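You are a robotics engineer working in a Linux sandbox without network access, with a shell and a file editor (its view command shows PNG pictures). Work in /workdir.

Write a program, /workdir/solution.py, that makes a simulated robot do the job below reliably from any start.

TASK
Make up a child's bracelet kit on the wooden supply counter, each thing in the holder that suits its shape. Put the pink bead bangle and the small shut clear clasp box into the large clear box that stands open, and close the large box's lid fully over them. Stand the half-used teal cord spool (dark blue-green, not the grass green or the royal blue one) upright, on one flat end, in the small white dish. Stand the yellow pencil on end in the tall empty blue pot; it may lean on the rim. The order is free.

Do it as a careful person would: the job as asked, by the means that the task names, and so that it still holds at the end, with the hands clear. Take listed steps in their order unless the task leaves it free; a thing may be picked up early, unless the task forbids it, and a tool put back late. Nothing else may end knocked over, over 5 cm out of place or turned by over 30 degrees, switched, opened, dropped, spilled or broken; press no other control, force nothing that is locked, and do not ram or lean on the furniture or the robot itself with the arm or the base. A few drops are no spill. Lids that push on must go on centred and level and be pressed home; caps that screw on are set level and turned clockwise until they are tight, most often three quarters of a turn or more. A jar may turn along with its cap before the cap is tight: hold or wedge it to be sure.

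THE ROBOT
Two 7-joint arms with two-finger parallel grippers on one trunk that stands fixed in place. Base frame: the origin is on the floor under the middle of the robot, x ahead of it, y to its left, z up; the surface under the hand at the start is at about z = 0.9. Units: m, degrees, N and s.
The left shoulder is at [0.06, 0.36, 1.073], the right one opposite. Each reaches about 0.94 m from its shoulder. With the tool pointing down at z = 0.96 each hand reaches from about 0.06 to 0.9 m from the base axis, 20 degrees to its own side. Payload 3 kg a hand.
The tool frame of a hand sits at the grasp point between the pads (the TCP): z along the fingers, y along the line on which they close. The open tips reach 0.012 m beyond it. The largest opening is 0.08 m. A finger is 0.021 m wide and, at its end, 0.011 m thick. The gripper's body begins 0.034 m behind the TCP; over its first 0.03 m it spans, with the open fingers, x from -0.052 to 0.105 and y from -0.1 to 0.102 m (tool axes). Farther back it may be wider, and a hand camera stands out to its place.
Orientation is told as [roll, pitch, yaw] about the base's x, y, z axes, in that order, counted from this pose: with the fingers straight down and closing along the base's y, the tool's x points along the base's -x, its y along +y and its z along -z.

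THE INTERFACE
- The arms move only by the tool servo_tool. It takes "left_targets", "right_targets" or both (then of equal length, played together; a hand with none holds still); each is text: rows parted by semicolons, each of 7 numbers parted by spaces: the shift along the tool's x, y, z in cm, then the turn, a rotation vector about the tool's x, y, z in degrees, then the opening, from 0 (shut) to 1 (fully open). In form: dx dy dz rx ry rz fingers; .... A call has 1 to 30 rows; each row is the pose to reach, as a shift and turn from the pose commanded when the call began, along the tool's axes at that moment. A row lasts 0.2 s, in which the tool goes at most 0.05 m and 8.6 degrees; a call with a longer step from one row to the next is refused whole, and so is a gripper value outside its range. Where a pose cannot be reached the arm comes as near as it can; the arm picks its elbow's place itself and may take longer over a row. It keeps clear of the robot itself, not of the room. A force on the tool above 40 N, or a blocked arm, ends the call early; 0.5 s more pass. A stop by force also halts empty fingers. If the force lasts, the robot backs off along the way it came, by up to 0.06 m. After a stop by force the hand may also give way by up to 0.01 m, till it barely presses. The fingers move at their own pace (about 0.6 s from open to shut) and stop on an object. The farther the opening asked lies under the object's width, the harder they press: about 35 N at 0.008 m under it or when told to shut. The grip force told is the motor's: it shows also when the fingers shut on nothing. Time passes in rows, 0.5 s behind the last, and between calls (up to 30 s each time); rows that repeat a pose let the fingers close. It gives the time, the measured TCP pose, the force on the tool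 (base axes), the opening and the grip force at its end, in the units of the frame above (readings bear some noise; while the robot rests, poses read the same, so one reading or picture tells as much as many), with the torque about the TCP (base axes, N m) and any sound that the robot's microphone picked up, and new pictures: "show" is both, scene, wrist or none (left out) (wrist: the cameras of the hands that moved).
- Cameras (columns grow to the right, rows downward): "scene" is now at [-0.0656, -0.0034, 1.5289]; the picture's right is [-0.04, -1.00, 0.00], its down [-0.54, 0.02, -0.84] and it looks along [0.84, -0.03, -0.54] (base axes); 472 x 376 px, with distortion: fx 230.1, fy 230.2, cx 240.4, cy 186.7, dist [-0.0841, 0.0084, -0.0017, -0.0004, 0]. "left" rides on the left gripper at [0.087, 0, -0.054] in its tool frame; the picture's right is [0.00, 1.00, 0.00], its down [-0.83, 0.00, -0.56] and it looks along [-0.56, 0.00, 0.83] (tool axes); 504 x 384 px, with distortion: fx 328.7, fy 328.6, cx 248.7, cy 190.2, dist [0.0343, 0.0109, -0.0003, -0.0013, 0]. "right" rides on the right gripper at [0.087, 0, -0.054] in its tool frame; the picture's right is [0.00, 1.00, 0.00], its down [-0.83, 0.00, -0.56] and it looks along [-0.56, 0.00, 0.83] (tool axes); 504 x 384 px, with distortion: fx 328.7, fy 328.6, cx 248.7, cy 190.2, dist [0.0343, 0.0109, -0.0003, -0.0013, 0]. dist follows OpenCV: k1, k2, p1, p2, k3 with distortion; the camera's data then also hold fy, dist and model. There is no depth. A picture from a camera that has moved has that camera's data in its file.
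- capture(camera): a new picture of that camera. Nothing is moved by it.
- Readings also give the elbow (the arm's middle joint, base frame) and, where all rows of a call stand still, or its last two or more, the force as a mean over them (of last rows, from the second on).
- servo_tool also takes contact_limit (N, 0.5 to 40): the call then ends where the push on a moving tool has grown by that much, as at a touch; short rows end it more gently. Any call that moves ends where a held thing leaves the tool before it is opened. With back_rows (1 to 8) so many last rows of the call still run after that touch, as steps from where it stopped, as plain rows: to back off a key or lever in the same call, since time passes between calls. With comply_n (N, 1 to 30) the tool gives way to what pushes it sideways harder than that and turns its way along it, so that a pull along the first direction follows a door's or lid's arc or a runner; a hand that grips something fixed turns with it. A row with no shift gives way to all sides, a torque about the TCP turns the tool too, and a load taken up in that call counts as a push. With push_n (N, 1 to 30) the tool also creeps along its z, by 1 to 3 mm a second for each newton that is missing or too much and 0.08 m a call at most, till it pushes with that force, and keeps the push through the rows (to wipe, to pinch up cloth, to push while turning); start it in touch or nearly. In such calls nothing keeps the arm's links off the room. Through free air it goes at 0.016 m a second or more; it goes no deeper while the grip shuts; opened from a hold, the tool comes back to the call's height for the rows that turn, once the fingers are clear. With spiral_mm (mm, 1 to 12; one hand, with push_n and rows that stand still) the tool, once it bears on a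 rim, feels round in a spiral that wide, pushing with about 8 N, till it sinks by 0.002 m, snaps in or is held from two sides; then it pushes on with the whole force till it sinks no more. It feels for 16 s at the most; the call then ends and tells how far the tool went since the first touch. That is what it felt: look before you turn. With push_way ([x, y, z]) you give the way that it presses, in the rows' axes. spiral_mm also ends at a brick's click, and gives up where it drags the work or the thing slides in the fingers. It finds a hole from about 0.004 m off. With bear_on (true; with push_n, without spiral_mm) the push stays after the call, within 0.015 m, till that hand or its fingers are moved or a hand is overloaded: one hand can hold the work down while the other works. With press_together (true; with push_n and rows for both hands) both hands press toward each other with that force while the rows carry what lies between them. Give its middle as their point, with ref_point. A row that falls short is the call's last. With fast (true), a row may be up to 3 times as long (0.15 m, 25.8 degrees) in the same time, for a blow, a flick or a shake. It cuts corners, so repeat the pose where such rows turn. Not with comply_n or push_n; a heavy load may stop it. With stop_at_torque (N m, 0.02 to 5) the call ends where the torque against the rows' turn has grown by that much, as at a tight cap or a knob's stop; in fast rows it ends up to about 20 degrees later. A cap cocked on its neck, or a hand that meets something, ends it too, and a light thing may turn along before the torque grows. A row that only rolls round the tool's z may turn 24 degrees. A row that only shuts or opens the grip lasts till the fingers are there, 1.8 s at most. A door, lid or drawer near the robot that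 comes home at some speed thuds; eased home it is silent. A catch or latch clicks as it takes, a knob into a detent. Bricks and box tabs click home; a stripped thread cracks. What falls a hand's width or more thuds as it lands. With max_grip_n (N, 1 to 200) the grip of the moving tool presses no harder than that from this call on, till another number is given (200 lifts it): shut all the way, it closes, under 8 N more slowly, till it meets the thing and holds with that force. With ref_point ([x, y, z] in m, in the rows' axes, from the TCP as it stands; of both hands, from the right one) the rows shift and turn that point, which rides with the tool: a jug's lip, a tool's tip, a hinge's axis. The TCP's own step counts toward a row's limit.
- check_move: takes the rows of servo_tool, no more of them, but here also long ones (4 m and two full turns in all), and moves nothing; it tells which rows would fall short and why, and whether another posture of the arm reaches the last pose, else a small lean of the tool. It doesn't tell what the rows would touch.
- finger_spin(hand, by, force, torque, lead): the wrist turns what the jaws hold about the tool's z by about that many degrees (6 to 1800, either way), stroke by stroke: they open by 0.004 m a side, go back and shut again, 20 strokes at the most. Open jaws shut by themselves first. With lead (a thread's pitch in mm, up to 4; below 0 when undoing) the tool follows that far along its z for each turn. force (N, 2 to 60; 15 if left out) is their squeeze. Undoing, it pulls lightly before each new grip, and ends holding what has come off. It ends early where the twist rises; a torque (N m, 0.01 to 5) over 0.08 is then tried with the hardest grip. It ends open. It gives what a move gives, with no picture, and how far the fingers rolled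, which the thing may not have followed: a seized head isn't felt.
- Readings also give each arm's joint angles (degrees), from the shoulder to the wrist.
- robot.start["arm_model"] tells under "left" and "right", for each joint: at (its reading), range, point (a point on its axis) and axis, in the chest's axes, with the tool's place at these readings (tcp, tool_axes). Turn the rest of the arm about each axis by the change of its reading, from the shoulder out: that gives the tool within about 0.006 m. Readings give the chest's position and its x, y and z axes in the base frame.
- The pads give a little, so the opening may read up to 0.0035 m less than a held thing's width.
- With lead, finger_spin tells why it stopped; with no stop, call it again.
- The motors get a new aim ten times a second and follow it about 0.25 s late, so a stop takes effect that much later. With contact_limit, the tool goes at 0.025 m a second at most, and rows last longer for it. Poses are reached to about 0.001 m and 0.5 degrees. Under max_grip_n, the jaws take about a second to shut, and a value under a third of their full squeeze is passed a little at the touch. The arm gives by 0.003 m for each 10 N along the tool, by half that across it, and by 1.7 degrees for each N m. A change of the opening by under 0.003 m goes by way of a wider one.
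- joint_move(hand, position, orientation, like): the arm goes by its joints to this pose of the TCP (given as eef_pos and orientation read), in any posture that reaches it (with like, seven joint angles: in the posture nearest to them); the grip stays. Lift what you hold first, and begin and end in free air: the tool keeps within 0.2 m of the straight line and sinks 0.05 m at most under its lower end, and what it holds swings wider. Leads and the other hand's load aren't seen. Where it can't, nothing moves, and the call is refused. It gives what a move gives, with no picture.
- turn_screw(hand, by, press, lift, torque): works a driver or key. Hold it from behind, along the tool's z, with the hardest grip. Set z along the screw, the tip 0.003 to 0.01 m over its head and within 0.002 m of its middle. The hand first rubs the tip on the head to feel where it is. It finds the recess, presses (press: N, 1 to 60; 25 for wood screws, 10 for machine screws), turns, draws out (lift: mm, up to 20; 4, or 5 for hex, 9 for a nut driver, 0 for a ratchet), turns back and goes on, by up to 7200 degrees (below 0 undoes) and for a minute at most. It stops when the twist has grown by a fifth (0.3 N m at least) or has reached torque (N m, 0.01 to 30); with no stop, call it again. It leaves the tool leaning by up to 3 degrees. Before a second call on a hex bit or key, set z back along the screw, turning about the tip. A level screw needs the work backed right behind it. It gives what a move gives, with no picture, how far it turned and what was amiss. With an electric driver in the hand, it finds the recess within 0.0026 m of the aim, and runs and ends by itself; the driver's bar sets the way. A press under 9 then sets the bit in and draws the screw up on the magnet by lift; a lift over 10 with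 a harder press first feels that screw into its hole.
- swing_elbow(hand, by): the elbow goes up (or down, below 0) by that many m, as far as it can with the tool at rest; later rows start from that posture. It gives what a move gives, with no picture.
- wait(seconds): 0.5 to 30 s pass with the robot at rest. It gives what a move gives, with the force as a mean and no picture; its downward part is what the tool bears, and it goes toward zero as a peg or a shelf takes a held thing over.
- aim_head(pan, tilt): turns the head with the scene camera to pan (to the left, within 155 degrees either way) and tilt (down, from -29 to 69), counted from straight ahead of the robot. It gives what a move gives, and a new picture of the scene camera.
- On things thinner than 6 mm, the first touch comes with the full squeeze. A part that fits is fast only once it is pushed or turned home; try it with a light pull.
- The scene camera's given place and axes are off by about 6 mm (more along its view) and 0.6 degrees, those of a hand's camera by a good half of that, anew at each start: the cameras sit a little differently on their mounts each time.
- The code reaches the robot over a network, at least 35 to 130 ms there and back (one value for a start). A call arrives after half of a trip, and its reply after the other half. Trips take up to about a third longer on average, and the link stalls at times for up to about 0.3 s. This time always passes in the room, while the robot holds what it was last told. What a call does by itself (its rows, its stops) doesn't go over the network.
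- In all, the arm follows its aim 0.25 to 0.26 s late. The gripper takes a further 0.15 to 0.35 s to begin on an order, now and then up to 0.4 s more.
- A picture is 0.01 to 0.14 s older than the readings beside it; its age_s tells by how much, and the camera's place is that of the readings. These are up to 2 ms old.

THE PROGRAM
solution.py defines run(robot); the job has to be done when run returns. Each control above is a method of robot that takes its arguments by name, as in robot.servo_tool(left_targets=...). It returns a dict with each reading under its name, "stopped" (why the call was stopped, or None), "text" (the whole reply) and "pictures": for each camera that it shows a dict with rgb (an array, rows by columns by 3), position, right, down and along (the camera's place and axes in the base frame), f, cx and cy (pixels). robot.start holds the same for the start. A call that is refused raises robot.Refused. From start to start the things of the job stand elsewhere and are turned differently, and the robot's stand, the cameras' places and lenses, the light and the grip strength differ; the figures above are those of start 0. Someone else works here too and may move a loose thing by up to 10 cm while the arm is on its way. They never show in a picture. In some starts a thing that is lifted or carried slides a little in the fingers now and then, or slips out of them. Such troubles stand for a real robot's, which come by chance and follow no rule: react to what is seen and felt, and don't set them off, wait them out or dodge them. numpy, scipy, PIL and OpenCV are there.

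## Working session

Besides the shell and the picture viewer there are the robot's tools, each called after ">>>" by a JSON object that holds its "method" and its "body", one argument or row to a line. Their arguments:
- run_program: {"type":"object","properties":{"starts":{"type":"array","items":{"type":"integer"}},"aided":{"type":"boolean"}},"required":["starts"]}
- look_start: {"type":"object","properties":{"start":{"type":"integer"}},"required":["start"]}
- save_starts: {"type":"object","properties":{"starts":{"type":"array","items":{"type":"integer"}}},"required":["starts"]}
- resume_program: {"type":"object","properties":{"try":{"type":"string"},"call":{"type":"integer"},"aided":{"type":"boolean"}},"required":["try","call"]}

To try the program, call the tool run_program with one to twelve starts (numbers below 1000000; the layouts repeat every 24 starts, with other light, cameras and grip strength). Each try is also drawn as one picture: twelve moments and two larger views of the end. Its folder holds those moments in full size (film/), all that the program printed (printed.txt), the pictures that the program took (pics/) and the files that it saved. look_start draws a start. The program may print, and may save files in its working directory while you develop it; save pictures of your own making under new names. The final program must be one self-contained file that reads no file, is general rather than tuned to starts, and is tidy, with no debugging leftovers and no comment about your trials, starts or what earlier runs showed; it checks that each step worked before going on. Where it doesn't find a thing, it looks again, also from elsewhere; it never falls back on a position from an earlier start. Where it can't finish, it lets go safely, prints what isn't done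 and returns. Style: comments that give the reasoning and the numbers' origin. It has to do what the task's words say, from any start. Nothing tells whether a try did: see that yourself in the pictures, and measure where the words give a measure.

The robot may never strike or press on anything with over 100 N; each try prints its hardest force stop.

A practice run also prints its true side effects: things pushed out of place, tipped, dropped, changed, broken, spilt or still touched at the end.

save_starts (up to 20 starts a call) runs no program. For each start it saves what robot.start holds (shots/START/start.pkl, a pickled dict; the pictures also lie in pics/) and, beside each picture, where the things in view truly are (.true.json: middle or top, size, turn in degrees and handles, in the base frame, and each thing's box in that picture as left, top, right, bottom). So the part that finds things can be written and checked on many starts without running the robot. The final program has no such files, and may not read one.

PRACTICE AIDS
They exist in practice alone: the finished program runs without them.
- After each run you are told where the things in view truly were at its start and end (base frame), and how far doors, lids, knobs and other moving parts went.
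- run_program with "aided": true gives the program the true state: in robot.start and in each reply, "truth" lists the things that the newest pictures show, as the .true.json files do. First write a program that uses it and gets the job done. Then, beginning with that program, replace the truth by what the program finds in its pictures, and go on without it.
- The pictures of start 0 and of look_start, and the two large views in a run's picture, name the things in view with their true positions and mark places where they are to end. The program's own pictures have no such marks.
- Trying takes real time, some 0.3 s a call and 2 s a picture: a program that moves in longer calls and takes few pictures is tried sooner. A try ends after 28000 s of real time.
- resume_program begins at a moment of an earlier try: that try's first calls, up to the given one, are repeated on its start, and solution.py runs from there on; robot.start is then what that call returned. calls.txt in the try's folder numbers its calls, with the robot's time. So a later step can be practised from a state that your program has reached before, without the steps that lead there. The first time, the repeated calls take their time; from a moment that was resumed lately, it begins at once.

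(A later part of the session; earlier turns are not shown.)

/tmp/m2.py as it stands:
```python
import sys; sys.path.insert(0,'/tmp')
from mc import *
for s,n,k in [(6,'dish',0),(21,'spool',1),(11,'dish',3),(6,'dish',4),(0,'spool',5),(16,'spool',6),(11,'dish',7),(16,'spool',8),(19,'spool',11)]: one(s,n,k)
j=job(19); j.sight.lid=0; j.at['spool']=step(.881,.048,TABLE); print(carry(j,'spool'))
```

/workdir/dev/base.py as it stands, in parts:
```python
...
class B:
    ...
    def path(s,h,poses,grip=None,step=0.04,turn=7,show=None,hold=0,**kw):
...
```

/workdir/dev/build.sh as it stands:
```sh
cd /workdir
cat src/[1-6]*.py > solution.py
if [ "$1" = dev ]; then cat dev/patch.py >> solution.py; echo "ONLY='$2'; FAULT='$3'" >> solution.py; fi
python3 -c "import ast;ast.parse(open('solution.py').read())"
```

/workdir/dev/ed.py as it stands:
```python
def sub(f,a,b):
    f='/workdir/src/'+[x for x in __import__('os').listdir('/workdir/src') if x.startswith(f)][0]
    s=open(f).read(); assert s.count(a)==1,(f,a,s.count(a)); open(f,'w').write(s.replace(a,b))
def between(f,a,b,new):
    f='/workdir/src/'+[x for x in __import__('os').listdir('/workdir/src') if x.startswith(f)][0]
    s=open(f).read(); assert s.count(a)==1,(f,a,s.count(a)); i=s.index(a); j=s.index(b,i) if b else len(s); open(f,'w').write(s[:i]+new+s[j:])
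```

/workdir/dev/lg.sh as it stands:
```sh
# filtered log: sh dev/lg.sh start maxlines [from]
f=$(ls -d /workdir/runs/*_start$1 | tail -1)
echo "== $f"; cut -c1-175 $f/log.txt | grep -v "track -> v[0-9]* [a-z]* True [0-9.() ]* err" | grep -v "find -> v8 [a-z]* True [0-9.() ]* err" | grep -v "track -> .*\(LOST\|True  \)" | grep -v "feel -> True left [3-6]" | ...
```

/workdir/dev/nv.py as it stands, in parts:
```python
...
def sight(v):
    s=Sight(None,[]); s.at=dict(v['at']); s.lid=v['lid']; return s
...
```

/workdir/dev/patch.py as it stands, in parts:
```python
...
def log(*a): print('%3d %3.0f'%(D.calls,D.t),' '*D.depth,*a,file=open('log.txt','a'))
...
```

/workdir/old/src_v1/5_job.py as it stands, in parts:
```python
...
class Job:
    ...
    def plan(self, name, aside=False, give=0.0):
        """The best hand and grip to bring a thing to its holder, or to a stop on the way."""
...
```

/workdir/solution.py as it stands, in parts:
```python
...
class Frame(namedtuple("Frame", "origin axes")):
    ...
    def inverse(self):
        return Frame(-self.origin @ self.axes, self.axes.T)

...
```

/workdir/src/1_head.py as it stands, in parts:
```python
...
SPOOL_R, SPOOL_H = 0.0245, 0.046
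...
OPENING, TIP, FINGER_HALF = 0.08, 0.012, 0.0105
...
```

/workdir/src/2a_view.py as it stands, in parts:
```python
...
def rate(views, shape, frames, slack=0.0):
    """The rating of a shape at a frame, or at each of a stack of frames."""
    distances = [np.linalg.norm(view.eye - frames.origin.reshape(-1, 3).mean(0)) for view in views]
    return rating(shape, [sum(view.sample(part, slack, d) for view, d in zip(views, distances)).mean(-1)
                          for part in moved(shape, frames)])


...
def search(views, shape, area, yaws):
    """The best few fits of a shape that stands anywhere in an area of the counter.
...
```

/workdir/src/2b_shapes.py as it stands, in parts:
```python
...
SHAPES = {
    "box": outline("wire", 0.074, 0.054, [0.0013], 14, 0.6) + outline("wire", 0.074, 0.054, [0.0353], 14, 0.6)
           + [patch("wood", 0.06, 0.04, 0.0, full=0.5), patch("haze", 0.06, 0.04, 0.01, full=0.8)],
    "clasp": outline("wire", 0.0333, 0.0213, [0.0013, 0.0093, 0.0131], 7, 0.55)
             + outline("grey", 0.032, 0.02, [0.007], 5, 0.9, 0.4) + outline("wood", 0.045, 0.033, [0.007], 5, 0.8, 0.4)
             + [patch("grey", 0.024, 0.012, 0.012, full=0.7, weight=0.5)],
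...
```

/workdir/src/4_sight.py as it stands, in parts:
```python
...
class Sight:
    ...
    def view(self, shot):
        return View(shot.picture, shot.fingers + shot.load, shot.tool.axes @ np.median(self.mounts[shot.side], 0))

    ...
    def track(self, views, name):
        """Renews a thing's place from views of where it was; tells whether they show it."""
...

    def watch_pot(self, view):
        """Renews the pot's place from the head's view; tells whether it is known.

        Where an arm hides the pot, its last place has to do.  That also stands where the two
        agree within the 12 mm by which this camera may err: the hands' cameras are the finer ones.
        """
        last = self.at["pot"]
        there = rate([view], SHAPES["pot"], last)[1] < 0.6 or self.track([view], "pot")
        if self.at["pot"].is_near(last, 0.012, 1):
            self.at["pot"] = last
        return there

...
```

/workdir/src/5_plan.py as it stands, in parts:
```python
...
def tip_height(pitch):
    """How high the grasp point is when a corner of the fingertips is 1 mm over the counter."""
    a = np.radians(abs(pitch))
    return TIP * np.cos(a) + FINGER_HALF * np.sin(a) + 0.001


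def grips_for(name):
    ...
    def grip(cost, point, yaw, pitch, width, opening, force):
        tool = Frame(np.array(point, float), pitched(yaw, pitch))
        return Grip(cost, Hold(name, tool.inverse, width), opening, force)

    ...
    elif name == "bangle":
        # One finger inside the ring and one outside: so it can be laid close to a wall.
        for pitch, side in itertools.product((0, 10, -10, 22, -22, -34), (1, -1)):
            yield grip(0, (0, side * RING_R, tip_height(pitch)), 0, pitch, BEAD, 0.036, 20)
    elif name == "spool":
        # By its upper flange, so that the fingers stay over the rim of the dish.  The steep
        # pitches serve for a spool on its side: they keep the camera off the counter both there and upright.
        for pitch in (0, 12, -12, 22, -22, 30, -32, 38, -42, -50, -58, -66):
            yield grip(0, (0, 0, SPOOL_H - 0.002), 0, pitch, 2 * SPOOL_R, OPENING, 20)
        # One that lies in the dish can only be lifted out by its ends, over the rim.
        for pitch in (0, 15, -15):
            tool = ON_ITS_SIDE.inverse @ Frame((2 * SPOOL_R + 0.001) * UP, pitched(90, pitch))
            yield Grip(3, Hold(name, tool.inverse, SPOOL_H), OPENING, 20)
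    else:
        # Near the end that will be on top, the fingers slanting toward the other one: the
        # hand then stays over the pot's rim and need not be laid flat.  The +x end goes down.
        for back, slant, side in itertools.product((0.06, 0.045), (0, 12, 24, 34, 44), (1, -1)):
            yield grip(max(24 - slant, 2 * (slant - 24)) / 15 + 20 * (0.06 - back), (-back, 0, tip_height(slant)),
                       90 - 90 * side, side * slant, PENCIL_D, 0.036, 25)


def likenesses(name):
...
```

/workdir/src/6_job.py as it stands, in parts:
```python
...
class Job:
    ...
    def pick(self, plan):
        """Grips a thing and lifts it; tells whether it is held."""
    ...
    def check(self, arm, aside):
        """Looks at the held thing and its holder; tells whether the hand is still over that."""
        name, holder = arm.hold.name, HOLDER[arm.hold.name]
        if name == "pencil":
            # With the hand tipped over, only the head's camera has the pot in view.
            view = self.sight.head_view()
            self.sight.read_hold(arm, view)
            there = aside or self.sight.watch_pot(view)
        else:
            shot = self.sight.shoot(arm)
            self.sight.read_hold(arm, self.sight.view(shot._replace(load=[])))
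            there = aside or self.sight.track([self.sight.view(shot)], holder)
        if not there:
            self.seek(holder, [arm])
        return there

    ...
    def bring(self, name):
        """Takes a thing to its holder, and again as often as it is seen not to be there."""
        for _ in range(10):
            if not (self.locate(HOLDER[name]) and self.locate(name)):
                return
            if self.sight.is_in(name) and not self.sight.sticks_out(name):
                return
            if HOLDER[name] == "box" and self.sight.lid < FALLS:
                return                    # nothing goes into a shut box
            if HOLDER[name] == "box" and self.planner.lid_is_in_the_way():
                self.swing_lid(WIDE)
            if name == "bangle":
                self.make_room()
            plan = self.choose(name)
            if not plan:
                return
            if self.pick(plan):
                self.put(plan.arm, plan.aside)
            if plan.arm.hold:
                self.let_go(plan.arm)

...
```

```bash
cd /workdir && sh dev/lg.sh 201 70 | cut -c1-150; sh dev/lg.sh 208 90 | grep -v "find ->" | cut -c1-150
```

```text
== /workdir/runs/045_start201
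 19  28    find -> v8 clasp True 0.90(1.00) !! err -9 5 °1 tilt 0/0 
 19  28   chart -> lid 98 head [-16.928 -19.132   0.   ] 1.09(0.95) jar [0.897 0.21 ] bottle [ 0.917 -0.332] lamp [ 0.987 -0.704] cpu 32
 20  28   choose -> spool right  [  0.714  -0.001   0.944 165.    -17.082 -63.751] 
 27  76    feel -> False left 0.7 mm 
 32  85    find -> v11 dish True 0.84(0.90) !! err 128 88 °0 tilt 0/0 
 32  85   first -> NONE 
 37  93   land [  0.74   -0.12    0.944 120.    -57.158 -33.   ] ASIDE
 44 105   choose -> spool right ASIDE [  0.739  -0.121   0.944 120.    -57.158 -33.   ] cpu 9
 50 123    feel -> False left 0.5 mm 
 57 134   land [  0.74   -0.12    0.944 120.    -57.158 -33.   ] ASIDE
 64 146   choose -> spool right ASIDE [  0.74   -0.122   0.944 120.    -57.158 -33.   ] cpu 9
 70 163    feel -> False left 1.1 mm 
 77 174   land [  0.74   -0.12    0.944 120.    -57.158 -33.   ] ASIDE
 79 178     STOP 1 N stopped in row 12 (right hand): the held thing left the tool; the commanded pose is now the measured one
 79 178   land -> False 
 80 180   still_holds -> SLIP at [  0.739  -0.12    0.971 119.876 -56.965 -32.934] 
 80 180   seek spool
 87 200   choose -> spool left ASIDE [  0.746  -0.14    0.944  90.    -66.      0.   ] cpu 10
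 93 213    feel -> False left 0.4 mm 
100 224   land [  0.74   -0.12    0.944  90.    -66.      0.   ] ASIDE
108 251   choose -> spool right ASIDE [  0.736  -0.119   0.944 120.    -57.158 -33.   ] cpu 10
115 265    feel -> False left 0.9 mm 
122 276   land [  0.74   -0.12    0.944 120.    -57.158 -33.   ] ASIDE
129 288   choose -> spool right ASIDE [  0.742  -0.123   0.944 120.    -57.158 -33.   ] cpu 9
135 307    feel -> False left 1.1 mm 
142 318   land [  0.74   -0.12    0.945 120.    -57.158 -33.   ] ASIDE
149 330   choose -> spool right ASIDE [  0.741  -0.119   0.944 120.    -57.158 -33.   ] cpu 11
155 350    feel -> False left 1.7 mm 
162 361   land [  0.74   -0.12    0.943 120.    -57.158 -33.   ] ASIDE
169 373   choose -> spool right ASIDE [  0.741  -0.123   0.944 120.    -57.158 -33.   ] cpu 7
175 389    feel -> False left 0.6 mm 
182 399   land [  0.74   -0.12    0.945 120.    -57.158 -33.   ] ASIDE
189 411   choose -> spool right ASIDE [  0.74   -0.123   0.944 120.    -57.158 -33.   ] cpu 7
195 427    feel -> False left 1.0 mm 
202 437   land [  0.74   -0.12    0.944 120.    -57.158 -33.   ] ASIDE
204 441     STOP 1 N stopped in row 14 (right hand): the held thing left the tool; the commanded pose is now the measured one
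204 441    feel -> True left 27.4 mm 
204 441   land -> False 
205 443   still_holds -> SLIP at [  0.74   -0.12    0.967 120.363 -57.186 -33.055] 
205 443   seek spool
211 448   choose -> spool right ASIDE [  0.739  -0.121   0.944 120.    -57.158 -33.   ] cpu 6
217 465    feel -> False left 1.0 mm 
224 476   land [  0.74   -0.12    0.943 120.    -57.158 -33.   ] ASIDE
226 482    feel -> True left 11.7 mm 
230 487  bring -> !! spool NOT DONE cpu 123
233 501   choose -> pencil left  [  0.566   0.072   0.917 -91.115  33.994  -0.662] cpu 8
248 529   land [   0.633    0.216    1.048 -105.722  -54.754    2.322] 
249 535    feel -> False left 0.9 mm 
250 542    feel -> True left 10.0 mm 
254 547   seek pencil
257 550     find -> v54 pencil False 0.61(0.97) 1.11(0.97) LOST 
260 554     find -> v55 pencil False 0.79(0.97) 0.99(0.97) LOST 
260 554     find -> v55 pencil True 0.69(1.00) 1.11(0.97) 0.99(0.97) 0.98(1.00) err -2 2 °12 tilt 45/76 
263 568   choose -> spool right ASIDE [  0.739  -0.12    0.944 120.    -57.158 -33.   ] cpu 6
270 582    feel -> False left 0.7 mm 
277 592   land [  0.74   -0.12    0.945 120.    -57.158 -33.   ] ASIDE
284 604   choose -> spool right ASIDE [  0.74   -0.12    0.944 120.    -57.158 -33.   ] 
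290 618    feel -> False left 1.0 mm 
297 629   land [  0.74   -0.12    0.943 120.    -57.158 -33.   ] ASIDE
304 641   choose -> spool right ASIDE [  0.74   -0.123   0.944 120.    -57.158 -33.   ] cpu 6
310 656    feel -> False left 0.6 mm 
317 667   land [  0.74   -0.12    0.944 120.    -57.158 -33.   ] ASIDE
324 679   choose -> spool right ASIDE [  0.739  -0.12    0.944 120.    -57.158 -33.   ] cpu 7
330 694    feel -> False left 0.8 mm 
337 705   land [  0.74   -0.12    0.943 120.    -57.158 -33.   ] ASIDE
344 717   choose -> spool right ASIDE [  0.741  -0.122   0.944 120.    -57.158 -33.   ] cpu 6
350 732    feel -> False left 0.5 mm 
357 742   land [  0.74   -0.12    0.944 120.    -57.158 -33.   ] ASIDE
364 754   choose -> spool right ASIDE [  0.739  -0.121   0.944 120.    -57.158 -33.   ] cpu 6
370 768    feel -> False left 0.8 mm 
== /workdir/runs/045_start208
 20  27   choose -> spool left  [   0.845    0.125    0.944 -165.      17.082  -63.751] 
 25  73   ~~ spare tool pot [0.619, 0.292, 0.955] [0.622, 0.296, 0.955] -151.0 0
 27  75   ~~ spare tool pot [0.622, 0.296, 0.955] [0.624, 0.3, 0.955] -150.0 0
 28  78     ~~ spare tool pot [0.624, 0.3, 0.955] [0.628, 0.307, 0.955] -146.0 0
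 28  78    feel -> False left 0.6 mm 
 35  97   seek dish
 45 114   seek dish
 55 132   seek dish
 65 149   seek dish
 75 166   seek dish
 85 183   seek dish
 95 201   seek dish
107 223   land [  0.74    0.04    0.944  90.    -66.      0.   ] ASIDE
109 228    feel -> True left 19.3 mm 
110 229   land -> False 
113 234   let_go !!
114 241    feel -> True left 15.1 mm 
116 244   seek spool
123 258   choose -> spool right  [  0.695   0.071   0.944 225.      8.485  -8.485] 
130 274    feel -> False left 1.1 mm 
132 279    STOP 1 N stopped in row 4 (right hand): the held thing left the tool; the commanded pose is now the measured one
133 281    still_holds -> SLIP at [  0.696   0.072   0.981 225.032   8.84   -8.413] 
133 281   take -> False w 0.0691 
136 282   choose -> spool right  [  0.7     0.067   0.944 225.      8.485  -8.485] 
142 295    feel -> False left 0.5 mm 
147 304   read_hold -> v33 1.11(0.90) slide [-7.  1.  5.] turn [ 1. -5.  1.] err -4 -3 °0 tilt 5/0 
149 306   land [  0.801  -0.076   0.955 204.662   6.13  -15.915] 
151 314    feel -> False left 0.2 mm 
156 318   choose -> pencil right  [  0.531   0.151   0.915 110.732 -11.223  -4.248] 
172 352   land [  0.573   0.298   1.047  88.902  78.336 -16.785] 
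173 358    feel -> False left 0.7 mm 
174 364    feel -> True left 12.3 mm 
178 369   seek pencil
189 391  END cpu 96
```

```bash
cd /workdir && sh dev/lg.sh 198 40 | cut -c1-150;  sh dev/lg.sh 213 40 | grep "~~\|choose\|land" | cut -c1-150; sh dev/lg.sh 203 40 | grep "~~\|choose\|land" | cut -c1-150; python3 - <<'E'
import re,glob,numpy as np,collections
c=collections.Counter(); n=0
for f in sorted(glob.glob('runs/*/log.txt')):
    n+=1; prev=''
    for l in open(f):
        m=re.search(r'~~ (.*?) (\[.*?\]) (\[.*?\])',l)
        if m:
            a,b=np.array(eval(m[2])),np.array(eval(m[3])); d=np.hypot(*(a-b)[:2])
            if d>.035 and abs(a[2]-b[2])<.002 and 'lid' not in m[1] and 'lobster' not in m[1] and a[2]<.96: c[m[1]]+=1; 
print(n,c)
E
```

```text
== /workdir/runs/045_start198
 20  28   choose -> spool left  [   0.69     0.17     0.944 -150.      29.     -50.229] 
 27  75    feel -> False left 1.1 mm 
 34  86   land [   0.864    0.077    0.948 -180.      -0.     -58.   ] 
 43 114   choose -> pencil right  [  0.531   0.18    0.917 134.389 -31.443 -30.779] cpu 7
 59 144   land [  0.681   0.29    1.045  43.107  31.005 -45.159] 
 60 150    feel -> False left 0.5 mm 
 61 156    feel -> True left 14.1 mm 
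 65 161   seek pencil
 68 164     find -> v17 pencil False 0.46(0.97) 0.90(0.97) LOST 
 72 174     find -> v18 pencil False 0.62(0.97) 1.10(0.97) LOST 
 72 174     find -> v18 pencil True 0.55(1.00) 0.90(0.97) 1.10(0.97) 0.98(1.00) err -5 -7 °-44 tilt 76/101 
 73 179  END cpu 56
 20  27   choose -> spool left  [  0.838   0.025   0.944   0.      0.    -30.   ] 
 33  82   land [  0.733   0.165   0.948  36.     17.634 -24.271] 
 41 106   choose -> pencil right  [  0.498   0.098   0.917 125.025 -27.843 -19.514] cpu 8
 57 134   land [  0.573   0.307   1.048 105.722  54.754   2.322] 
 20  27   choose -> spool left  [  0.613   0.09    0.944  30.     15.    -25.981] 
 33  85   land [  0.855   0.054   0.947 -12.     -6.237 -29.344] 
 40  98   choose -> pencil left  [  0.533   0.169   0.917 -97.629  33.699  -4.514] cpu 10
 55 135   land [   0.638    0.249    1.048 -105.722  -54.754    2.322] 
119 Counter({'bead tub': 77, 'clasp box': 40, 'pencil': 6, 'bead bangle': 4, 'half-used cord spool': 3, 'sorting dish': 2, 'spare tool pot': 1})
```

```bash
cd /workdir && python3 - <<'E'
import re,glob,numpy as np,collections
for f in sorted(glob.glob('runs/*/log.txt')):
    L=open(f).read().split('\n')
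    for i,l in enumerate(L):
        m=re.search(r'~~ (.*?) (\[.*?\]) (\[.*?\])',l)
        if m:
            a,b=np.array(eval(m[2])),np.array(eval(m[3])); d=np.hypot(*(a-b)[:2])
            if d>.012 and m[1] in('sorting dish','spare tool pot','card box','spray bottle','bead jar') or (d>.035 and m[1]=='half-used cord spool' and abs(a[2]-b[2])<.002):
                ch=[x for x in L[:i] if 'choose' in x]
                print(f[5:-8],l.strip()[:110],'|',ch[-1][:40] if ch else '')
E
grep -n "~~" dev/patch.py
```

```text
015_start52 141 317    ~~ card box [0.679, -0.008, 0.918] [0.674, -0.027, 0.918] 164.0 0 | 101 239   choose -> bangle left  [ 0.563
015_start60 48 114     ~~ card box [0.808, -0.189, 0.918] [0.82, -0.192, 0.918] -12.0 0 |  20  26   choose -> clasp right  [ 0.562
015_start60 110 232    ~~ spare tool pot [0.656, 0.182, 0.955] [0.668, 0.239, 0.955] 77.0 0 | 109 225   choose -> pencil left  [  0.50
017_start97 93 206    ~~ sorting dish [0.727, -0.117, 0.916] [0.68, -0.035, 0.916] -5.0 0 |  61 137   choose -> bangle right  [  0.6
021_start132 48 117     ~~ card box [0.808, -0.189, 0.918] [0.821, -0.191, 0.918] -12.0 0 |  20  25   choose -> clasp right  [ 0.562
024_start113 107 236   ~~ half-used cord spool [0.716, 0.098, 0.923] [0.655, 0.095, 0.923] -32.0 0 | 104 230   choose -> spool right  [  0.71
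030_start135 22  53    ~~ half-used cord spool [0.622, -0.013, 0.923] [0.699, -0.032, 0.923] 12.0 0 |  20  26   choose -> spool right  [  0.62
035_start144 23  65   ~~ half-used cord spool [0.613, 0.183, 0.923] [0.55, 0.124, 0.923] 6.0 0 |  20  28   choose -> spool right  [ 0.615
039_start169 142 321    ~~ sorting dish [0.727, -0.117, 0.916] [0.637, -0.075, 0.916] -9.0 0 | 117 264   choose -> bangle right  [ 0.64
17:                if old and t['name'] not in('lobster clasp','cord spool','bead','bead tub') and 'size' in t and np.linalg.norm(np.subtract(old['centre'],t['centre']))>0.004 and not any(a.hold and TN[a.hold.name]==t['name'] for a in D.job.arms): log('~~',t['name'],old['centre'],t['centre'],t['yaw'],t['tilt'])
```

```bash
cd /workdir && cp old/src_043/* src/ && python3 - <<'E'
import sys; sys.path.insert(0,'dev')
from ed import *
sub('5',"""            yield grip(0, (0, 0, SPOOL_H - 0.002), 0, pitch, 2 * SPOOL_R, OPENING, 20)
""","""            yield grip(0, (0, 0, SPOOL_H - 0.002), 0, pitch, 2 * SPOOL_R, OPENING, 20)
        # These reach past a tall neighbour, but bring the wrist low: they are the last resort.
        for pitch, cost in ((-50, 4), (-58, 5)):
            yield grip(cost, (0, 0, SPOOL_H - 0.002), 0, pitch, 2 * SPOOL_R, OPENING, 20)
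""")
sub('5',"""The +x end goes down.
        for back, slant, side in itertools.product((0.06, 0.045), (0, 12, 24), (1, -1)):
            yield grip((24 - 2 * slant) / 30 + 20 * (0.06 - back), (-back, 0, tip_height(slant)),
""","""The +x end goes down.
        # Slanted by over 24 degrees, the hand clears a close neighbour, but only the pads' corners hold.
        slants = ((24, 0), (12, 0.8), (0, 1.6), (34, 3), (44, 4))
        for back, (slant, cost), side in itertools.product((0.06, 0.045), slants, (1, -1)):
            yield grip(cost + 20 * (0.06 - back), (-back, 0, tip_height(slant)),
""")
sub('4',"""    def watch_pot(self, view):""","""    def hides(self, view, name, least=0.5):
        \"\"\"Whether a view shows too little of a thing's last place to tell if it is there.\"\"\"
        return rate([view], SHAPES[name], self.at[name])[1] < least

    def watch_pot(self, view):""")
sub('4',"""there = rate([view], SHAPES["pot"], last)[1] < 0.6 or self.track([view], "pot")""","""there = self.hides(view, "pot", 0.6) or self.track([view], "pot")""")
sub('6',"""            there = aside or self.sight.track([self.sight.view(shot)], holder)
""","""            view = self.sight.view(shot)
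            # Under a steeply pitched hand the spool hides the dish; the landing is felt for, and seen after.
            there = aside or (name == "spool" and self.sight.hides(view, holder)) or self.sight.track([view], holder)
""")
sub('6',"""is seen not to be there.\"\"\"
        for _ in range(10):""","""is seen not to be there.\"\"\"
        stops = 0
        for _ in range(10):""")
sub('6',"""            if not plan:
                return
            if self.pick(plan):
""","""            # If three stops on the way have not helped, it is the holder that cannot be reached.
            if not plan or (plan.aside and stops == 3):
                return
            if self.pick(plan):
                stops += plan.aside
""")
E
grep -n "def rate" -A22 src/2a_view.py; OMP_NUM_THREADS=1 python3 /tmp/m2.py; for s in 198 208 201; do sh dev/lg.sh $s 400 >/dev/null; done; grep -h "track.*dish" runs/045_start{198,208,201,213,203}/log.txt | head -30 | cut -c1-120; grep -h "track.*dish" runs/03*/log.txt | grep -o "([0-9.]*)" | sort | uniq -c | head -12
```

```text
155:def rate(views, shape, frames, slack=0.0):
156-    """The rating of a shape at a frame, or at each of a stack of frames."""
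157-    distances = [np.linalg.norm(view.eye - frames.origin.reshape(-1, 3).mean(0)) for view in views]
158-    return rating(shape, [sum(view.sample(part, slack, d) for view, d in zip(views, distances)).mean(-1)
159-                          for part in moved(shape, frames)])
160-
161-
162-def best_of(views, shape, frames, slack):
163-    """The number of the frame in a list at which a shape fits best, and that fit."""
164-    scores, shown = rate(views, shape, Frame(*map(np.array, zip(*frames))), slack)
165-    k = int(np.argmax(scores))
166-    return k, Fit(frames[k], scores[k] / shown[k], shown[k])
167-
168-
169-def fit(views, shape, frame, reach, slack=0.0):
170-    """The best fit of a shape near a frame.
171-
172-    reach: how far it may be shifted along (m) and turned about (degrees) its own axes.
173-    The best of many random tries breed the next ones, which scatter less and less.
174-    """
175-    views = [view for view in views if rate([view], shape, frame)[1] > 0.38]
176-    if not views:
177-        return Fit(frame, 0.0, 0.0)
6 dish 0 0.920 0.086 0  l3.4/58 t=3
21 spool 1 0.887 0.101 0  l1.0/58 t=2
11 dish 3 0.907 0.076 0  l2.3/50 t=3
6 dish 4 0.925 0.101 0  lA1.9/0 lA1.9/0 lA1.9/0 NOTIN t=24
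0 spool 5 0.693 0.212 0  l1.1/58 t=2
16 spool 6 0.913 0.068 0  l0.9/50 t=1
11 dish 7 0.909 0.090 0  l2.8/50 t=3
16 spool 8 0.925 0.109 0  NOPLAN t=2
19 spool 11 0.885 0.084 0  NOPLAN t=2
 l0.8/50
 32  83   track -> v11 dish True 1.08(0.70) err 2 -1 °0 tilt 0/0 
 40  98    track -> v12 dish True 1.13(0.83) err 1 -0 °0 tilt 0/0 
 35  97   track -> v11 dish False  LOST 
 41 107    track -> v12 dish True 1.10(0.96) err 0 -1 °0 tilt 0/0 
 45 114   track -> v13 dish False  LOST 
 51 124    track -> v14 dish True 1.11(0.96) err -0 -1 °0 tilt 0/0 
 55 132   track -> v15 dish False  LOST 
 61 141    track -> v16 dish True 1.10(0.96) err -1 -2 °0 tilt 0/0 
 65 149   track -> v17 dish False  LOST 
 71 158    track -> v18 dish True 1.10(0.96) err -1 -1 °0 tilt 0/0 
 75 166   track -> v19 dish False  LOST 
 81 176    track -> v20 dish True 1.10(0.96) err -0 -1 °0 tilt 0/0 
 85 183   track -> v21 dish False  LOST 
 91 193    track -> v22 dish True 1.10(0.96) err -0 -1 °0 tilt 0/0 
 95 201   track -> v23 dish False  LOST 
101 211    track -> v24 dish True 1.10(0.96) err -1 -1 °0 tilt 0/0 
147 304   track -> v33 dish True 1.14(0.84) err 1 -1 °0 tilt 0/0 
155 318    track -> v34 dish True 1.10(0.86) err 1 -1 °0 tilt 0/0 
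 32  85   track -> v11 dish True  !! err 128 88 °0 tilt 0/0 
 31  79   track -> v11 dish True 1.09(0.86) err -0 -1 °0 tilt 0/0 
 39  94    track -> v12 dish True 0.96(0.86) err -0 -1 °0 tilt 0/0 
 31  83   track -> v11 dish True 1.08(0.85) err -1 0 °0 tilt 0/0 
 39  98    track -> v12 dish True 0.95(0.85) err -1 -0 °0 tilt 0/0 
      1 (0.80)
      1 (0.81)
      2 (0.83)
      3 (0.84)
      5 (0.85)
     19 (0.86)
      1 (0.92)
```

```bash
cd /workdir && sed -n 88,97p dev/patch.py | cut -c1-200; sh dev/build.sh dev spool && cat >> solution.py <<'E'
_gf=grips_for
PICK={}
def grips_for(name):
    for g in _gf(name):
        t=g.hold.frame.inverse.axes
        lean=np.degrees(np.arccos(-t[2,2])); sign=1 if t[2,0]<0 else -1
        if name in PICK and abs(sign*lean-PICK[name])<1: g=g._replace(cost=g.cost-9)
        yield g
_run=run
def run(robot):
    k=int(abs(robot.start['left_eef_pos'][0])*1e4)
    PICK.update(spool=(-50,-58)[k%2]); print(PICK)
    _run(robot)
E
```

```text
FAULT=''
_put=Job.put
def put(s,arm,aside):
    name=arm.hold.name; done=D.__dict__.get('faulted',[])
    kind=dict(k.split(':') for k in FAULT.split(',') if k).get(name)
    if not kind or name in done or aside: return _put(s,arm,aside)
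    D.faulted=done+[name]; R=np.random.default_rng(int(1e4*abs(s.robot.start['left_eef_pos'][0])))
    if kind=='side':
        arm.move([shifted(arm.aim,0.045*UP)])
        for sgn in R.permutation([1,-1]):
```

>>> {"method": "run_program", "body": {
  "starts": [208,201,211,207,213],
  "aided": true
}}

```text
start 208: the program ran to its end; ended at 115 s after 44 calls; force stops 0; side effects: none; picture: runs/046_start208/film.png
truly, at the start (base frame, m): bead bangle middle [0.577, -0.389, 0.904], turned 52.0 degrees; card box middle [0.587, -0.091, 0.918], turned -7.0 degrees; clasp box middle [0.796, -0.346, 0.904], turned 119.0 degrees; card box lid middle [0.595, -0.022, 0.991], turned to 100.1 degrees (shut 0.0, open 170.0); half-used cord spool middle [0.843, 0.126, 0.923], turned 4.0 degrees; sorting dish middle [0.798, -0.078, 0.916], turned -60.0 degrees; pencil middle [0.55, 0.096, 0.904], turned 111.0 degrees; spare tool pot middle [0.619, 0.292, 0.955], turned -153.0 degrees
truly, at the end (base frame, m): bead bangle middle [0.577, -0.389, 0.904], turned 52.0 degrees; card box middle [0.587, -0.091, 0.918], turned -7.0 degrees; clasp box middle [0.796, -0.346, 0.904], turned 119.0 degrees; card box lid middle [0.595, -0.022, 0.991], turned to 100.1 degrees (shut 0.0, open 170.0); half-used cord spool middle [0.797, -0.08, 0.927], turned -114.0 degrees; sorting dish middle [0.798, -0.078, 0.916], turned -60.0 degrees; pencil middle [0.55, 0.096, 0.904], turned 111.0 degrees; spare tool pot middle [0.619, 0.292, 0.955], turned -153.0 degrees
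truly, parts that move: card box lid turns from 0 (shut) to 170 (open) degrees: 100.1 at the start, 100.1 to 100.1 on the way, 100.1 at the end; clasp box lid turns from 0 (shut) to 170 (open) degrees: -0 at the start, -0 to -0 on the way, -0 at the end; spray bottle trigger turns from 0 (shut) to 20 (open) degrees: -0 at the start, -0 to -0 on the way, -0 at the end; top supply unit drawer slides from 0 (shut) to 475 (open) mm: 0 at the start, 0 to 0 on the way, 0 at the end
{'spool': -50}
The kit is made up.

start 201: the program ran to its end; ended at 109 s after 42 calls; force stops 0; side effects: none; picture: runs/046_start201/film.png
truly, at the start (base frame, m): bead bangle middle [0.558, -0.269, 0.904], turned 37.0 degrees; card box middle [0.738, -0.321, 0.918], turned 92.0 degrees; clasp box middle [0.893, -0.575, 0.904], turned -81.0 degrees; card box lid middle [0.67, -0.324, 0.991], turned to 100.1 degrees (shut 0.0, open 170.0); half-used cord spool middle [0.717, -0.002, 0.923], turned 66.0 degrees; sorting dish middle [0.927, -0.184, 0.916], turned 178.0 degrees; pencil middle [0.569, 0.13, 0.904], turned 89.0 degrees; spare tool pot middle [0.685, 0.203, 0.955], turned -72.0 degrees; microfibre cloth middle [0.657, -0.582, 0.903]; spray bottle trigger middle [0.914, -0.304, 1.125], turned to -0.0 degrees (shut 0.0, open 20.0)
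truly, at the end (base frame, m): bead bangle middle [0.558, -0.269, 0.904], turned 37.0 degrees; card box middle [0.738, -0.321, 0.918], turned 92.0 degrees; clasp box middle [0.893, -0.575, 0.904], turned -81.0 degrees; card box lid middle [0.67, -0.324, 0.991], turned to 100.1 degrees (shut 0.0, open 170.0); half-used cord spool middle [0.928, -0.186, 0.927], turned 45.0 degrees; sorting dish middle [0.927, -0.184, 0.916], turned 178.0 degrees; pencil middle [0.569, 0.13, 0.904], turned 89.0 degrees; spare tool pot middle [0.685, 0.203, 0.955], turned -72.0 degrees
truly, parts that move: card box lid turns from 0 (shut) to 170 (open) degrees: 100.1 at the start, 100.1 to 100.1 on the way, 100.1 at the end; spray bottle trigger turns from 0 (shut) to 20 (open) degrees: -0 at the start, -0 to -0 on the way, -0 at the end; top supply unit drawer slides from 0 (shut) to 475 (open) mm: 0 at the start, 0 to 0 on the way, 0 at the end; second supply unit drawer slides from 0 (shut) to 475 (open) mm: 0 at the start, 0 to 0 on the way, 0 at the end
{'spool': -50}
The kit is made up.

start 211: the program ran to its end; ended at 107 s after 42 calls; force stops 0; side effects: none; picture: runs/046_start211/film.png
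truly, at the start (base frame, m): bead bangle middle [0.542, -0.468, 0.904], turned -67.0 degrees; card box middle [0.574, -0.262, 0.918], turned -109.0 degrees; clasp box middle [0.721, -0.368, 0.904], turned -178.0 degrees; card box lid middle [0.639, -0.285, 0.991], turned to 100.1 degrees (shut 0.0, open 170.0); half-used cord spool middle [0.824, 0.072, 0.923], turned -63.0 degrees; sorting dish middle [0.721, -0.088, 0.916], turned 54.0 degrees; pencil middle [0.495, 0.104, 0.904], turned -97.0 degrees; spare tool pot middle [0.605, 0.25, 0.955], turned 88.0 degrees; clasp box lid middle [0.721, -0.368, 0.912], turned to -0.0 degrees (shut 0.0, open 170.0)
truly, at the end (base frame, m): bead bangle middle [0.542, -0.468, 0.904], turned -67.0 degrees; card box middle [0.574, -0.262, 0.918], turned -109.0 degrees; clasp box middle [0.721, -0.368, 0.904], turned -178.0 degrees; card box lid middle [0.639, -0.285, 0.991], turned to 100.1 degrees (shut 0.0, open 170.0); half-used cord spool middle [0.722, -0.089, 0.927], turned -108.0 degrees; sorting dish middle [0.721, -0.088, 0.916], turned 54.0 degrees; pencil middle [0.495, 0.104, 0.904], turned -97.0 degrees; spare tool pot middle [0.605, 0.25, 0.955], turned 88.0 degrees
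truly, parts that move: card box lid turns from 0 (shut) to 170 (open) degrees: 100.1 at the start, 100.1 to 100.1 on the way, 100.1 at the end; clasp box lid turns from 0 (shut) to 170 (open) degrees: -0 at the start, -0 to -0 on the way, -0 at the end; spray bottle trigger turns from 0 (shut) to 20 (open) degrees: -0 at the start, -0 to -0 on the way, -0 at the end; top supply unit drawer slides from 0 (shut) to 475 (open) mm: 0 at the start, 0 to 0 on the way, 0 at the end
{'spool': -58}
The kit is made up.

start 207: the program ran to its end; ended at 104 s after 42 calls; force stops 0; side effects: none; picture: runs/046_start207/film.png
truly, at the start (base frame, m): bead bangle middle [0.512, -0.414, 0.904], turned 53.0 degrees; card box middle [0.648, -0.232, 0.918], turned -131.0 degrees; clasp box middle [0.802, -0.538, 0.904], turned 29.0 degrees; card box lid middle [0.7, -0.277, 0.991], turned to 100.1 degrees (shut 0.0, open 170.0); half-used cord spool middle [0.622, -0.013, 0.923], turned 6.0 degrees; sorting dish middle [0.896, -0.007, 0.916], turned -101.0 degrees; pencil middle [0.533, 0.013, 0.904], turned 102.0 degrees; spare tool pot middle [0.723, 0.239, 0.955], turned -176.0 degrees; spray bottle trigger middle [0.864, -0.354, 1.125], turned to -0.0 degrees (shut 0.0, open 20.0); bead jar lid middle [0.85, 0.16, 0.994], turned -90.0 degrees
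truly, at the end (base frame, m): bead bangle middle [0.512, -0.414, 0.904], turned 53.0 degrees; card box middle [0.648, -0.232, 0.918], turned -131.0 degrees; clasp box middle [0.802, -0.538, 0.904], turned 29.0 degrees; card box lid middle [0.7, -0.277, 0.991], turned to 100.1 degrees (shut 0.0, open 170.0); half-used cord spool middle [0.894, -0.009, 0.927], turned 33.0 degrees; sorting dish middle [0.896, -0.007, 0.916], turned -101.0 degrees; pencil middle [0.533, 0.013, 0.904], turned 102.0 degrees; spare tool pot middle [0.723, 0.239, 0.955], turned -176.0 degrees
truly, parts that move: card box lid turns from 0 (shut) to 170 (open) degrees: 100.1 at the start, 100.1 to 100.1 on the way, 100.1 at the end; spray bottle trigger turns from 0 (shut) to 20 (open) degrees: -0 at the start, -0 to -0 on the way, -0 at the end; clasp box lid turns from 0 (shut) to 170 (open) degrees: -0 at the start, -0 to -0 on the way, -0 at the end; top supply unit drawer slides from 0 (shut) to 475 (open) mm: 0 at the start, 0 to 0 on the way, 0 at the end; second supply unit drawer slides from 0 (shut) to 475 (open) mm: 0 at the start, 0 to 0 on the way, 0 at the end
{'spool': -58}
The kit is made up.

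start 213: the program ran to its end; ended at 99 s after 40 calls; force stops 0; side effects: none; picture: runs/046_start213/film.png
truly, at the start (base frame, m): bead bangle middle [0.514, -0.272, 0.904], turned 49.0 degrees; card box middle [0.72, -0.118, 0.918], turned 98.0 degrees; clasp box middle [0.641, -0.295, 0.904], turned -24.0 degrees; card box lid middle [0.652, -0.128, 0.991], turned to 100.1 degrees (shut 0.0, open 170.0); half-used cord spool middle [0.84, 0.025, 0.923], turned 94.0 degrees; sorting dish middle [0.733, 0.166, 0.916], turned 18.0 degrees; pencil middle [0.533, 0.049, 0.904], turned -55.0 degrees; spare tool pot middle [0.624, 0.319, 0.955], turned -16.0 degrees; spray bottle trigger middle [0.864, -0.304, 1.125], turned to -0.0 degrees (shut 0.0, open 20.0); clasp box lid middle [0.641, -0.295, 0.912], turned to -0.0 degrees (shut 0.0, open 170.0); lobster clasp middle [0.658, -0.315, 0.903], turned -17.0 degrees; lobster clasp middle [0.662, -0.304, 0.903], turned 148.0 degrees; spray bottle middle [0.87, -0.34, 1.035], turned -80.0 degrees
truly, at the end (base frame, m): bead bangle middle [0.514, -0.272, 0.904], turned 49.0 degrees; card box middle [0.72, -0.118, 0.918], turned 98.0 degrees; clasp box middle [0.641, -0.295, 0.904], turned -24.0 degrees; card box lid middle [0.652, -0.128, 0.991], turned to 100.1 degrees (shut 0.0, open 170.0); half-used cord spool middle [0.734, 0.166, 0.927], turned 145.0 degrees; sorting dish middle [0.733, 0.166, 0.916], turned 18.0 degrees; pencil middle [0.533, 0.049, 0.904], turned -55.0 degrees; spare tool pot middle [0.624, 0.319, 0.955], turned -16.0 degrees
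truly, parts that move: card box lid turns from 0 (shut) to 170 (open) degrees: 100.1 at the start, 100.1 to 100.1 on the way, 100.1 at the end; spray bottle trigger turns from 0 (shut) to 20 (open) degrees: -0 at the start, -0 to -0 on the way, -0 at the end; clasp box lid turns from 0 (shut) to 170 (open) degrees: -0 at the start, -0 to -0 on the way, -0 at the end; top supply unit drawer slides from 0 (shut) to 475 (open) mm: 0 at the start, 0 to 0 on the way, 0 at the end; second supply unit drawer slides from 0 (shut) to 475 (open) mm: 0 at the start, 0 to 0 on the way, 0 at the end
{'spool': -58}
The kit is made up.
```

```bash
cd /workdir && grep -h "choose\|~~\|land\|track.*dish\|!!\|seek" runs/046_*/log.txt | cut -c1-130
```

```text
 19  29    find -> v8 dish True 1.05(1.01) !! err -10 1 °0 tilt 0/0 
 20  29   choose -> spool right  [  0.714  -0.002   0.944 165.    -12.941 -48.296] 
 32  85   track -> v11 dish True 1.13(0.80) err -0 -1 °0 tilt 0/0 
 34  88   land [  0.927  -0.185   0.948 144.    -29.389 -40.451] 
 40 100    track -> v12 dish True 1.10(0.84) err 0 -1 °0 tilt 0/0 
 40 100   land -> True 
 20  27   choose -> spool right  [  0.624  -0.013   0.944 150.    -29.    -50.229] 
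 34  84   land [  0.893  -0.009   0.948 180.     -0.    -58.   ] 
 40  95    track -> v12 dish True 1.12(0.83) err 1 2 °0 tilt 0/0 
 40  95   land -> True 
 20  28   choose -> spool left  [   0.845    0.125    0.944 -150.      25.     -43.301] 
 34  92   track -> v11 dish True 1.02(0.70) err -0 -1 °0 tilt 0/0 
 36  95   land [  0.798  -0.079   0.948  96.    -49.726  -5.226] 
 42 107    track -> v12 dish True 1.06(0.85) err -1 -1 °0 tilt 0/0 
 42 107   land -> True 
 20  28   choose -> spool left  [   0.826    0.072    0.944 -135.      41.012  -41.012] 
 34  86   land [   0.721   -0.088    0.948 -180.      -0.     -58.   ] 
 40  98    track -> v12 dish True 1.10(0.83) err 0 -2 °0 tilt 0/0 
 40  98   land -> True 
 20  28   choose -> spool left  [  0.839   0.026   0.944 -15.     -5.694 -21.25 ] 
 31  80   track -> v11 dish True 1.09(0.85) err -0 -1 °0 tilt 0/0 
 33  82   land [  0.733   0.165   0.948  36.     12.931 -17.798] 
 39  95    track -> v12 dish True 0.98(0.86) err -0 -0 °0 tilt 0/0 
 39  95   land -> True 
```

```bash
cd /workdir && sh dev/build.sh dev spool spool:side
```

```text
(no output)
```

>>> {"method": "run_program", "body": {
  "starts": [218,221,226],
  "aided": true
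}}

```text
start 218: the program ran to its end; ended at 134 s after 62 calls; force stops 0; side effects: spool half tipped; picture: runs/047_start218/film.png
truly, at the start (base frame, m): bead bangle middle [0.717, -0.194, 0.904], turned -27.0 degrees; card box middle [0.538, -0.014, 0.918], turned 25.0 degrees; clasp box middle [0.648, -0.389, 0.904], turned 61.0 degrees; card box lid middle [0.509, 0.048, 0.991], turned to 100.1 degrees (shut 0.0, open 170.0); half-used cord spool middle [0.684, 0.063, 0.923], turned -96.0 degrees; sorting dish middle [0.791, -0.07, 0.916], turned 114.0 degrees; pencil middle [0.467, 0.198, 0.904], turned 75.0 degrees; spare tool pot middle [0.668, 0.25, 0.955], turned 114.0 degrees; spray bottle trigger middle [0.814, -0.354, 1.125], turned to -0.0 degrees (shut 0.0, open 20.0); lobster clasp middle [0.65, -0.363, 0.903], turned 47.0 degrees; spray bottle middle [0.82, -0.39, 1.035], turned -80.0 degrees; clasp box lid middle [0.648, -0.39, 0.912], turned to -0.0 degrees (shut 0.0, open 170.0); lobster clasp middle [0.659, -0.369, 0.903], turned -127.0 degrees; lobster clasp middle [0.669, -0.373, 0.903], turned 69.0 degrees; bead jar lid middle [0.8, 0.16, 0.994], turned -90.0 degrees
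truly, at the end (base frame, m): bead bangle middle [0.717, -0.194, 0.904], turned -27.0 degrees; card box middle [0.534, -0.024, 0.918], turned 30.0 degrees; clasp box middle [0.648, -0.389, 0.904], turned 61.0 degrees; card box lid middle [0.495, 0.044, 0.988], turned to 109.7 degrees (shut 0.0, open 170.0); half-used cord spool middle [0.79, -0.069, 0.927], turned -180.0 degrees; sorting dish middle [0.791, -0.07, 0.916], turned 114.0 degrees; pencil middle [0.467, 0.198, 0.904], turned 75.0 degrees; spare tool pot middle [0.668, 0.25, 0.955], turned 114.0 degrees
truly, parts that move: card box lid turns from 0 (shut) to 170 (open) degrees: 100.1 at the start, 100.1 to 111.9 on the way, 109.7 at the end; spray bottle trigger turns from 0 (shut) to 20 (open) degrees: -0 at the start, -0 to -0 on the way, -0 at the end; clasp box lid turns from 0 (shut) to 170 (open) degrees: -0 at the start, -0 to -0 on the way, -0 at the end; top supply unit drawer slides from 0 (shut) to 475 (open) mm: 0 at the start, 0 to 0 on the way, 0 at the end; second supply unit drawer slides from 0 (shut) to 475 (open) mm: 0 at the start, 0 to 0 on the way, 0 at the end
The spool slipped out of the fingers.
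The kit is made up.

start 221: the program ran to its end; ended at 221 s after 96 calls; force stops 0; side effects: none; picture: runs/047_start221/film.png
truly, at the start (base frame, m): bead bangle middle [0.539, -0.188, 0.904], turned -5.0 degrees; card box middle [0.739, -0.062, 0.918], turned -57.0 degrees; clasp box middle [0.655, -0.246, 0.904], turned 99.0 degrees; card box lid middle [0.797, -0.025, 0.991], turned to 100.1 degrees (shut 0.0, open 170.0); half-used cord spool middle [0.776, 0.086, 0.923], turned 173.0 degrees; sorting dish middle [0.65, 0.109, 0.916], turned 86.0 degrees; pencil middle [0.585, 0.21, 0.904], turned 13.0 degrees; spare tool pot middle [0.673, 0.332, 0.955], turned 129.0 degrees; spray bottle trigger middle [0.864, -0.254, 1.125], turned to -0.0 degrees (shut 0.0, open 20.0); clasp box lid middle [0.655, -0.246, 0.912], turned to -0.0 degrees (shut 0.0, open 170.0); lobster clasp middle [0.64, -0.224, 0.903], turned 84.0 degrees; lobster clasp middle [0.652, -0.223, 0.903], turned -90.0 degrees; lobster clasp middle [0.662, -0.221, 0.903], turned 107.0 degrees; bead jar lid middle [0.85, 0.26, 0.994], turned -90.0 degrees
truly, at the end (base frame, m): bead bangle middle [0.539, -0.188, 0.904], turned -5.0 degrees; card box middle [0.739, -0.063, 0.918], turned -58.0 degrees; clasp box middle [0.655, -0.246, 0.904], turned 99.0 degrees; card box lid middle [0.796, -0.026, 0.991], turned to 98.5 degrees (shut 0.0, open 170.0); half-used cord spool middle [0.651, 0.109, 0.927], turned -75.0 degrees; sorting dish middle [0.65, 0.109, 0.916], turned 86.0 degrees; pencil middle [0.585, 0.21, 0.904], turned 13.0 degrees; spare tool pot middle [0.673, 0.332, 0.955], turned 129.0 degrees
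truly, parts that move: card box lid turns from 0 (shut) to 170 (open) degrees: 100.1 at the start, 98.5 to 100.1 on the way, 98.5 at the end; spray bottle trigger turns from 0 (shut) to 20 (open) degrees: -0 at the start, -0 to -0 on the way, -0 at the end; clasp box lid turns from 0 (shut) to 170 (open) degrees: -0 at the start, -0 to -0 on the way, -0 at the end; top supply unit drawer slides from 0 (shut) to 475 (open) mm: 0 at the start, 0 to 0 on the way, 0 at the end; second supply unit drawer slides from 0 (shut) to 475 (open) mm: 0 at the start, 0 to 0 on the way, 0 at the end
The spool slipped out of the fingers.
The kit is made up.

start 226: the program ran to its end; ended at 310 s after 180 calls; force stops 0; side effects: spool half tipped; spool half was dropped, not set down; picture: runs/047_start226/film.png
truly, at the start (base frame, m): bead bangle middle [0.526, -0.398, 0.904], turned 33.0 degrees; card box middle [0.624, -0.214, 0.918], turned 29.0 degrees; clasp box middle [0.756, -0.405, 0.904], turned -96.0 degrees; card box lid middle [0.59, -0.155, 0.991], turned to 100.1 degrees (shut 0.0, open 170.0); half-used cord spool middle [0.699, 0.143, 0.923], turned -73.0 degrees; sorting dish middle [0.797, 0.029, 0.916], turned 91.0 degrees; pencil middle [0.53, 0.157, 0.904], turned 83.0 degrees; spare tool pot middle [0.651, 0.291, 0.955], turned -173.0 degrees; bead jar lid middle [0.85, 0.21, 0.994], turned -90.0 degrees; spray bottle trigger middle [0.864, -0.304, 1.125], turned to -0.0 degrees (shut 0.0, open 20.0); bead jar middle [0.85, 0.21, 0.949], turned -90.0 degrees; microfibre cloth middle [0.607, -0.582, 0.903]; clasp box lid middle [0.755, -0.405, 0.912], turned to -0.0 degrees (shut 0.0, open 170.0)
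truly, at the end (base frame, m): bead bangle middle [0.526, -0.398, 0.904], turned 33.0 degrees; card box middle [0.624, -0.214, 0.918], turned 29.0 degrees; clasp box middle [0.756, -0.405, 0.904], turned -96.0 degrees; card box lid middle [0.59, -0.155, 0.991], turned to 100.1 degrees (shut 0.0, open 170.0); half-used cord spool middle [0.705, 0.198, 0.925], turned -11.0 degrees; sorting dish middle [0.797, 0.029, 0.916], turned 91.0 degrees; pencil middle [0.53, 0.157, 0.904], turned 83.0 degrees; spare tool pot middle [0.654, 0.298, 0.955], turned -172.0 degrees
truly, parts that move: card box lid turns from 0 (shut) to 170 (open) degrees: 100.1 at the start, 100.1 to 100.1 on the way, 100.1 at the end; spray bottle trigger turns from 0 (shut) to 20 (open) degrees: -0 at the start, -0 to -0 on the way, -0 at the end; clasp box lid turns from 0 (shut) to 170 (open) degrees: -0 at the start, -0 to -0 on the way, -0 at the end; top supply unit drawer slides from 0 (shut) to 475 (open) mm: 0 at the start, 0 to 0 on the way, 0 at the end; second supply unit drawer slides from 0 (shut) to 475 (open) mm: 0 at the start, 0 to 0 on the way, 0 at the end
The spool slipped out of the fingers.
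Not done: the spool does not stand in the dish.
```

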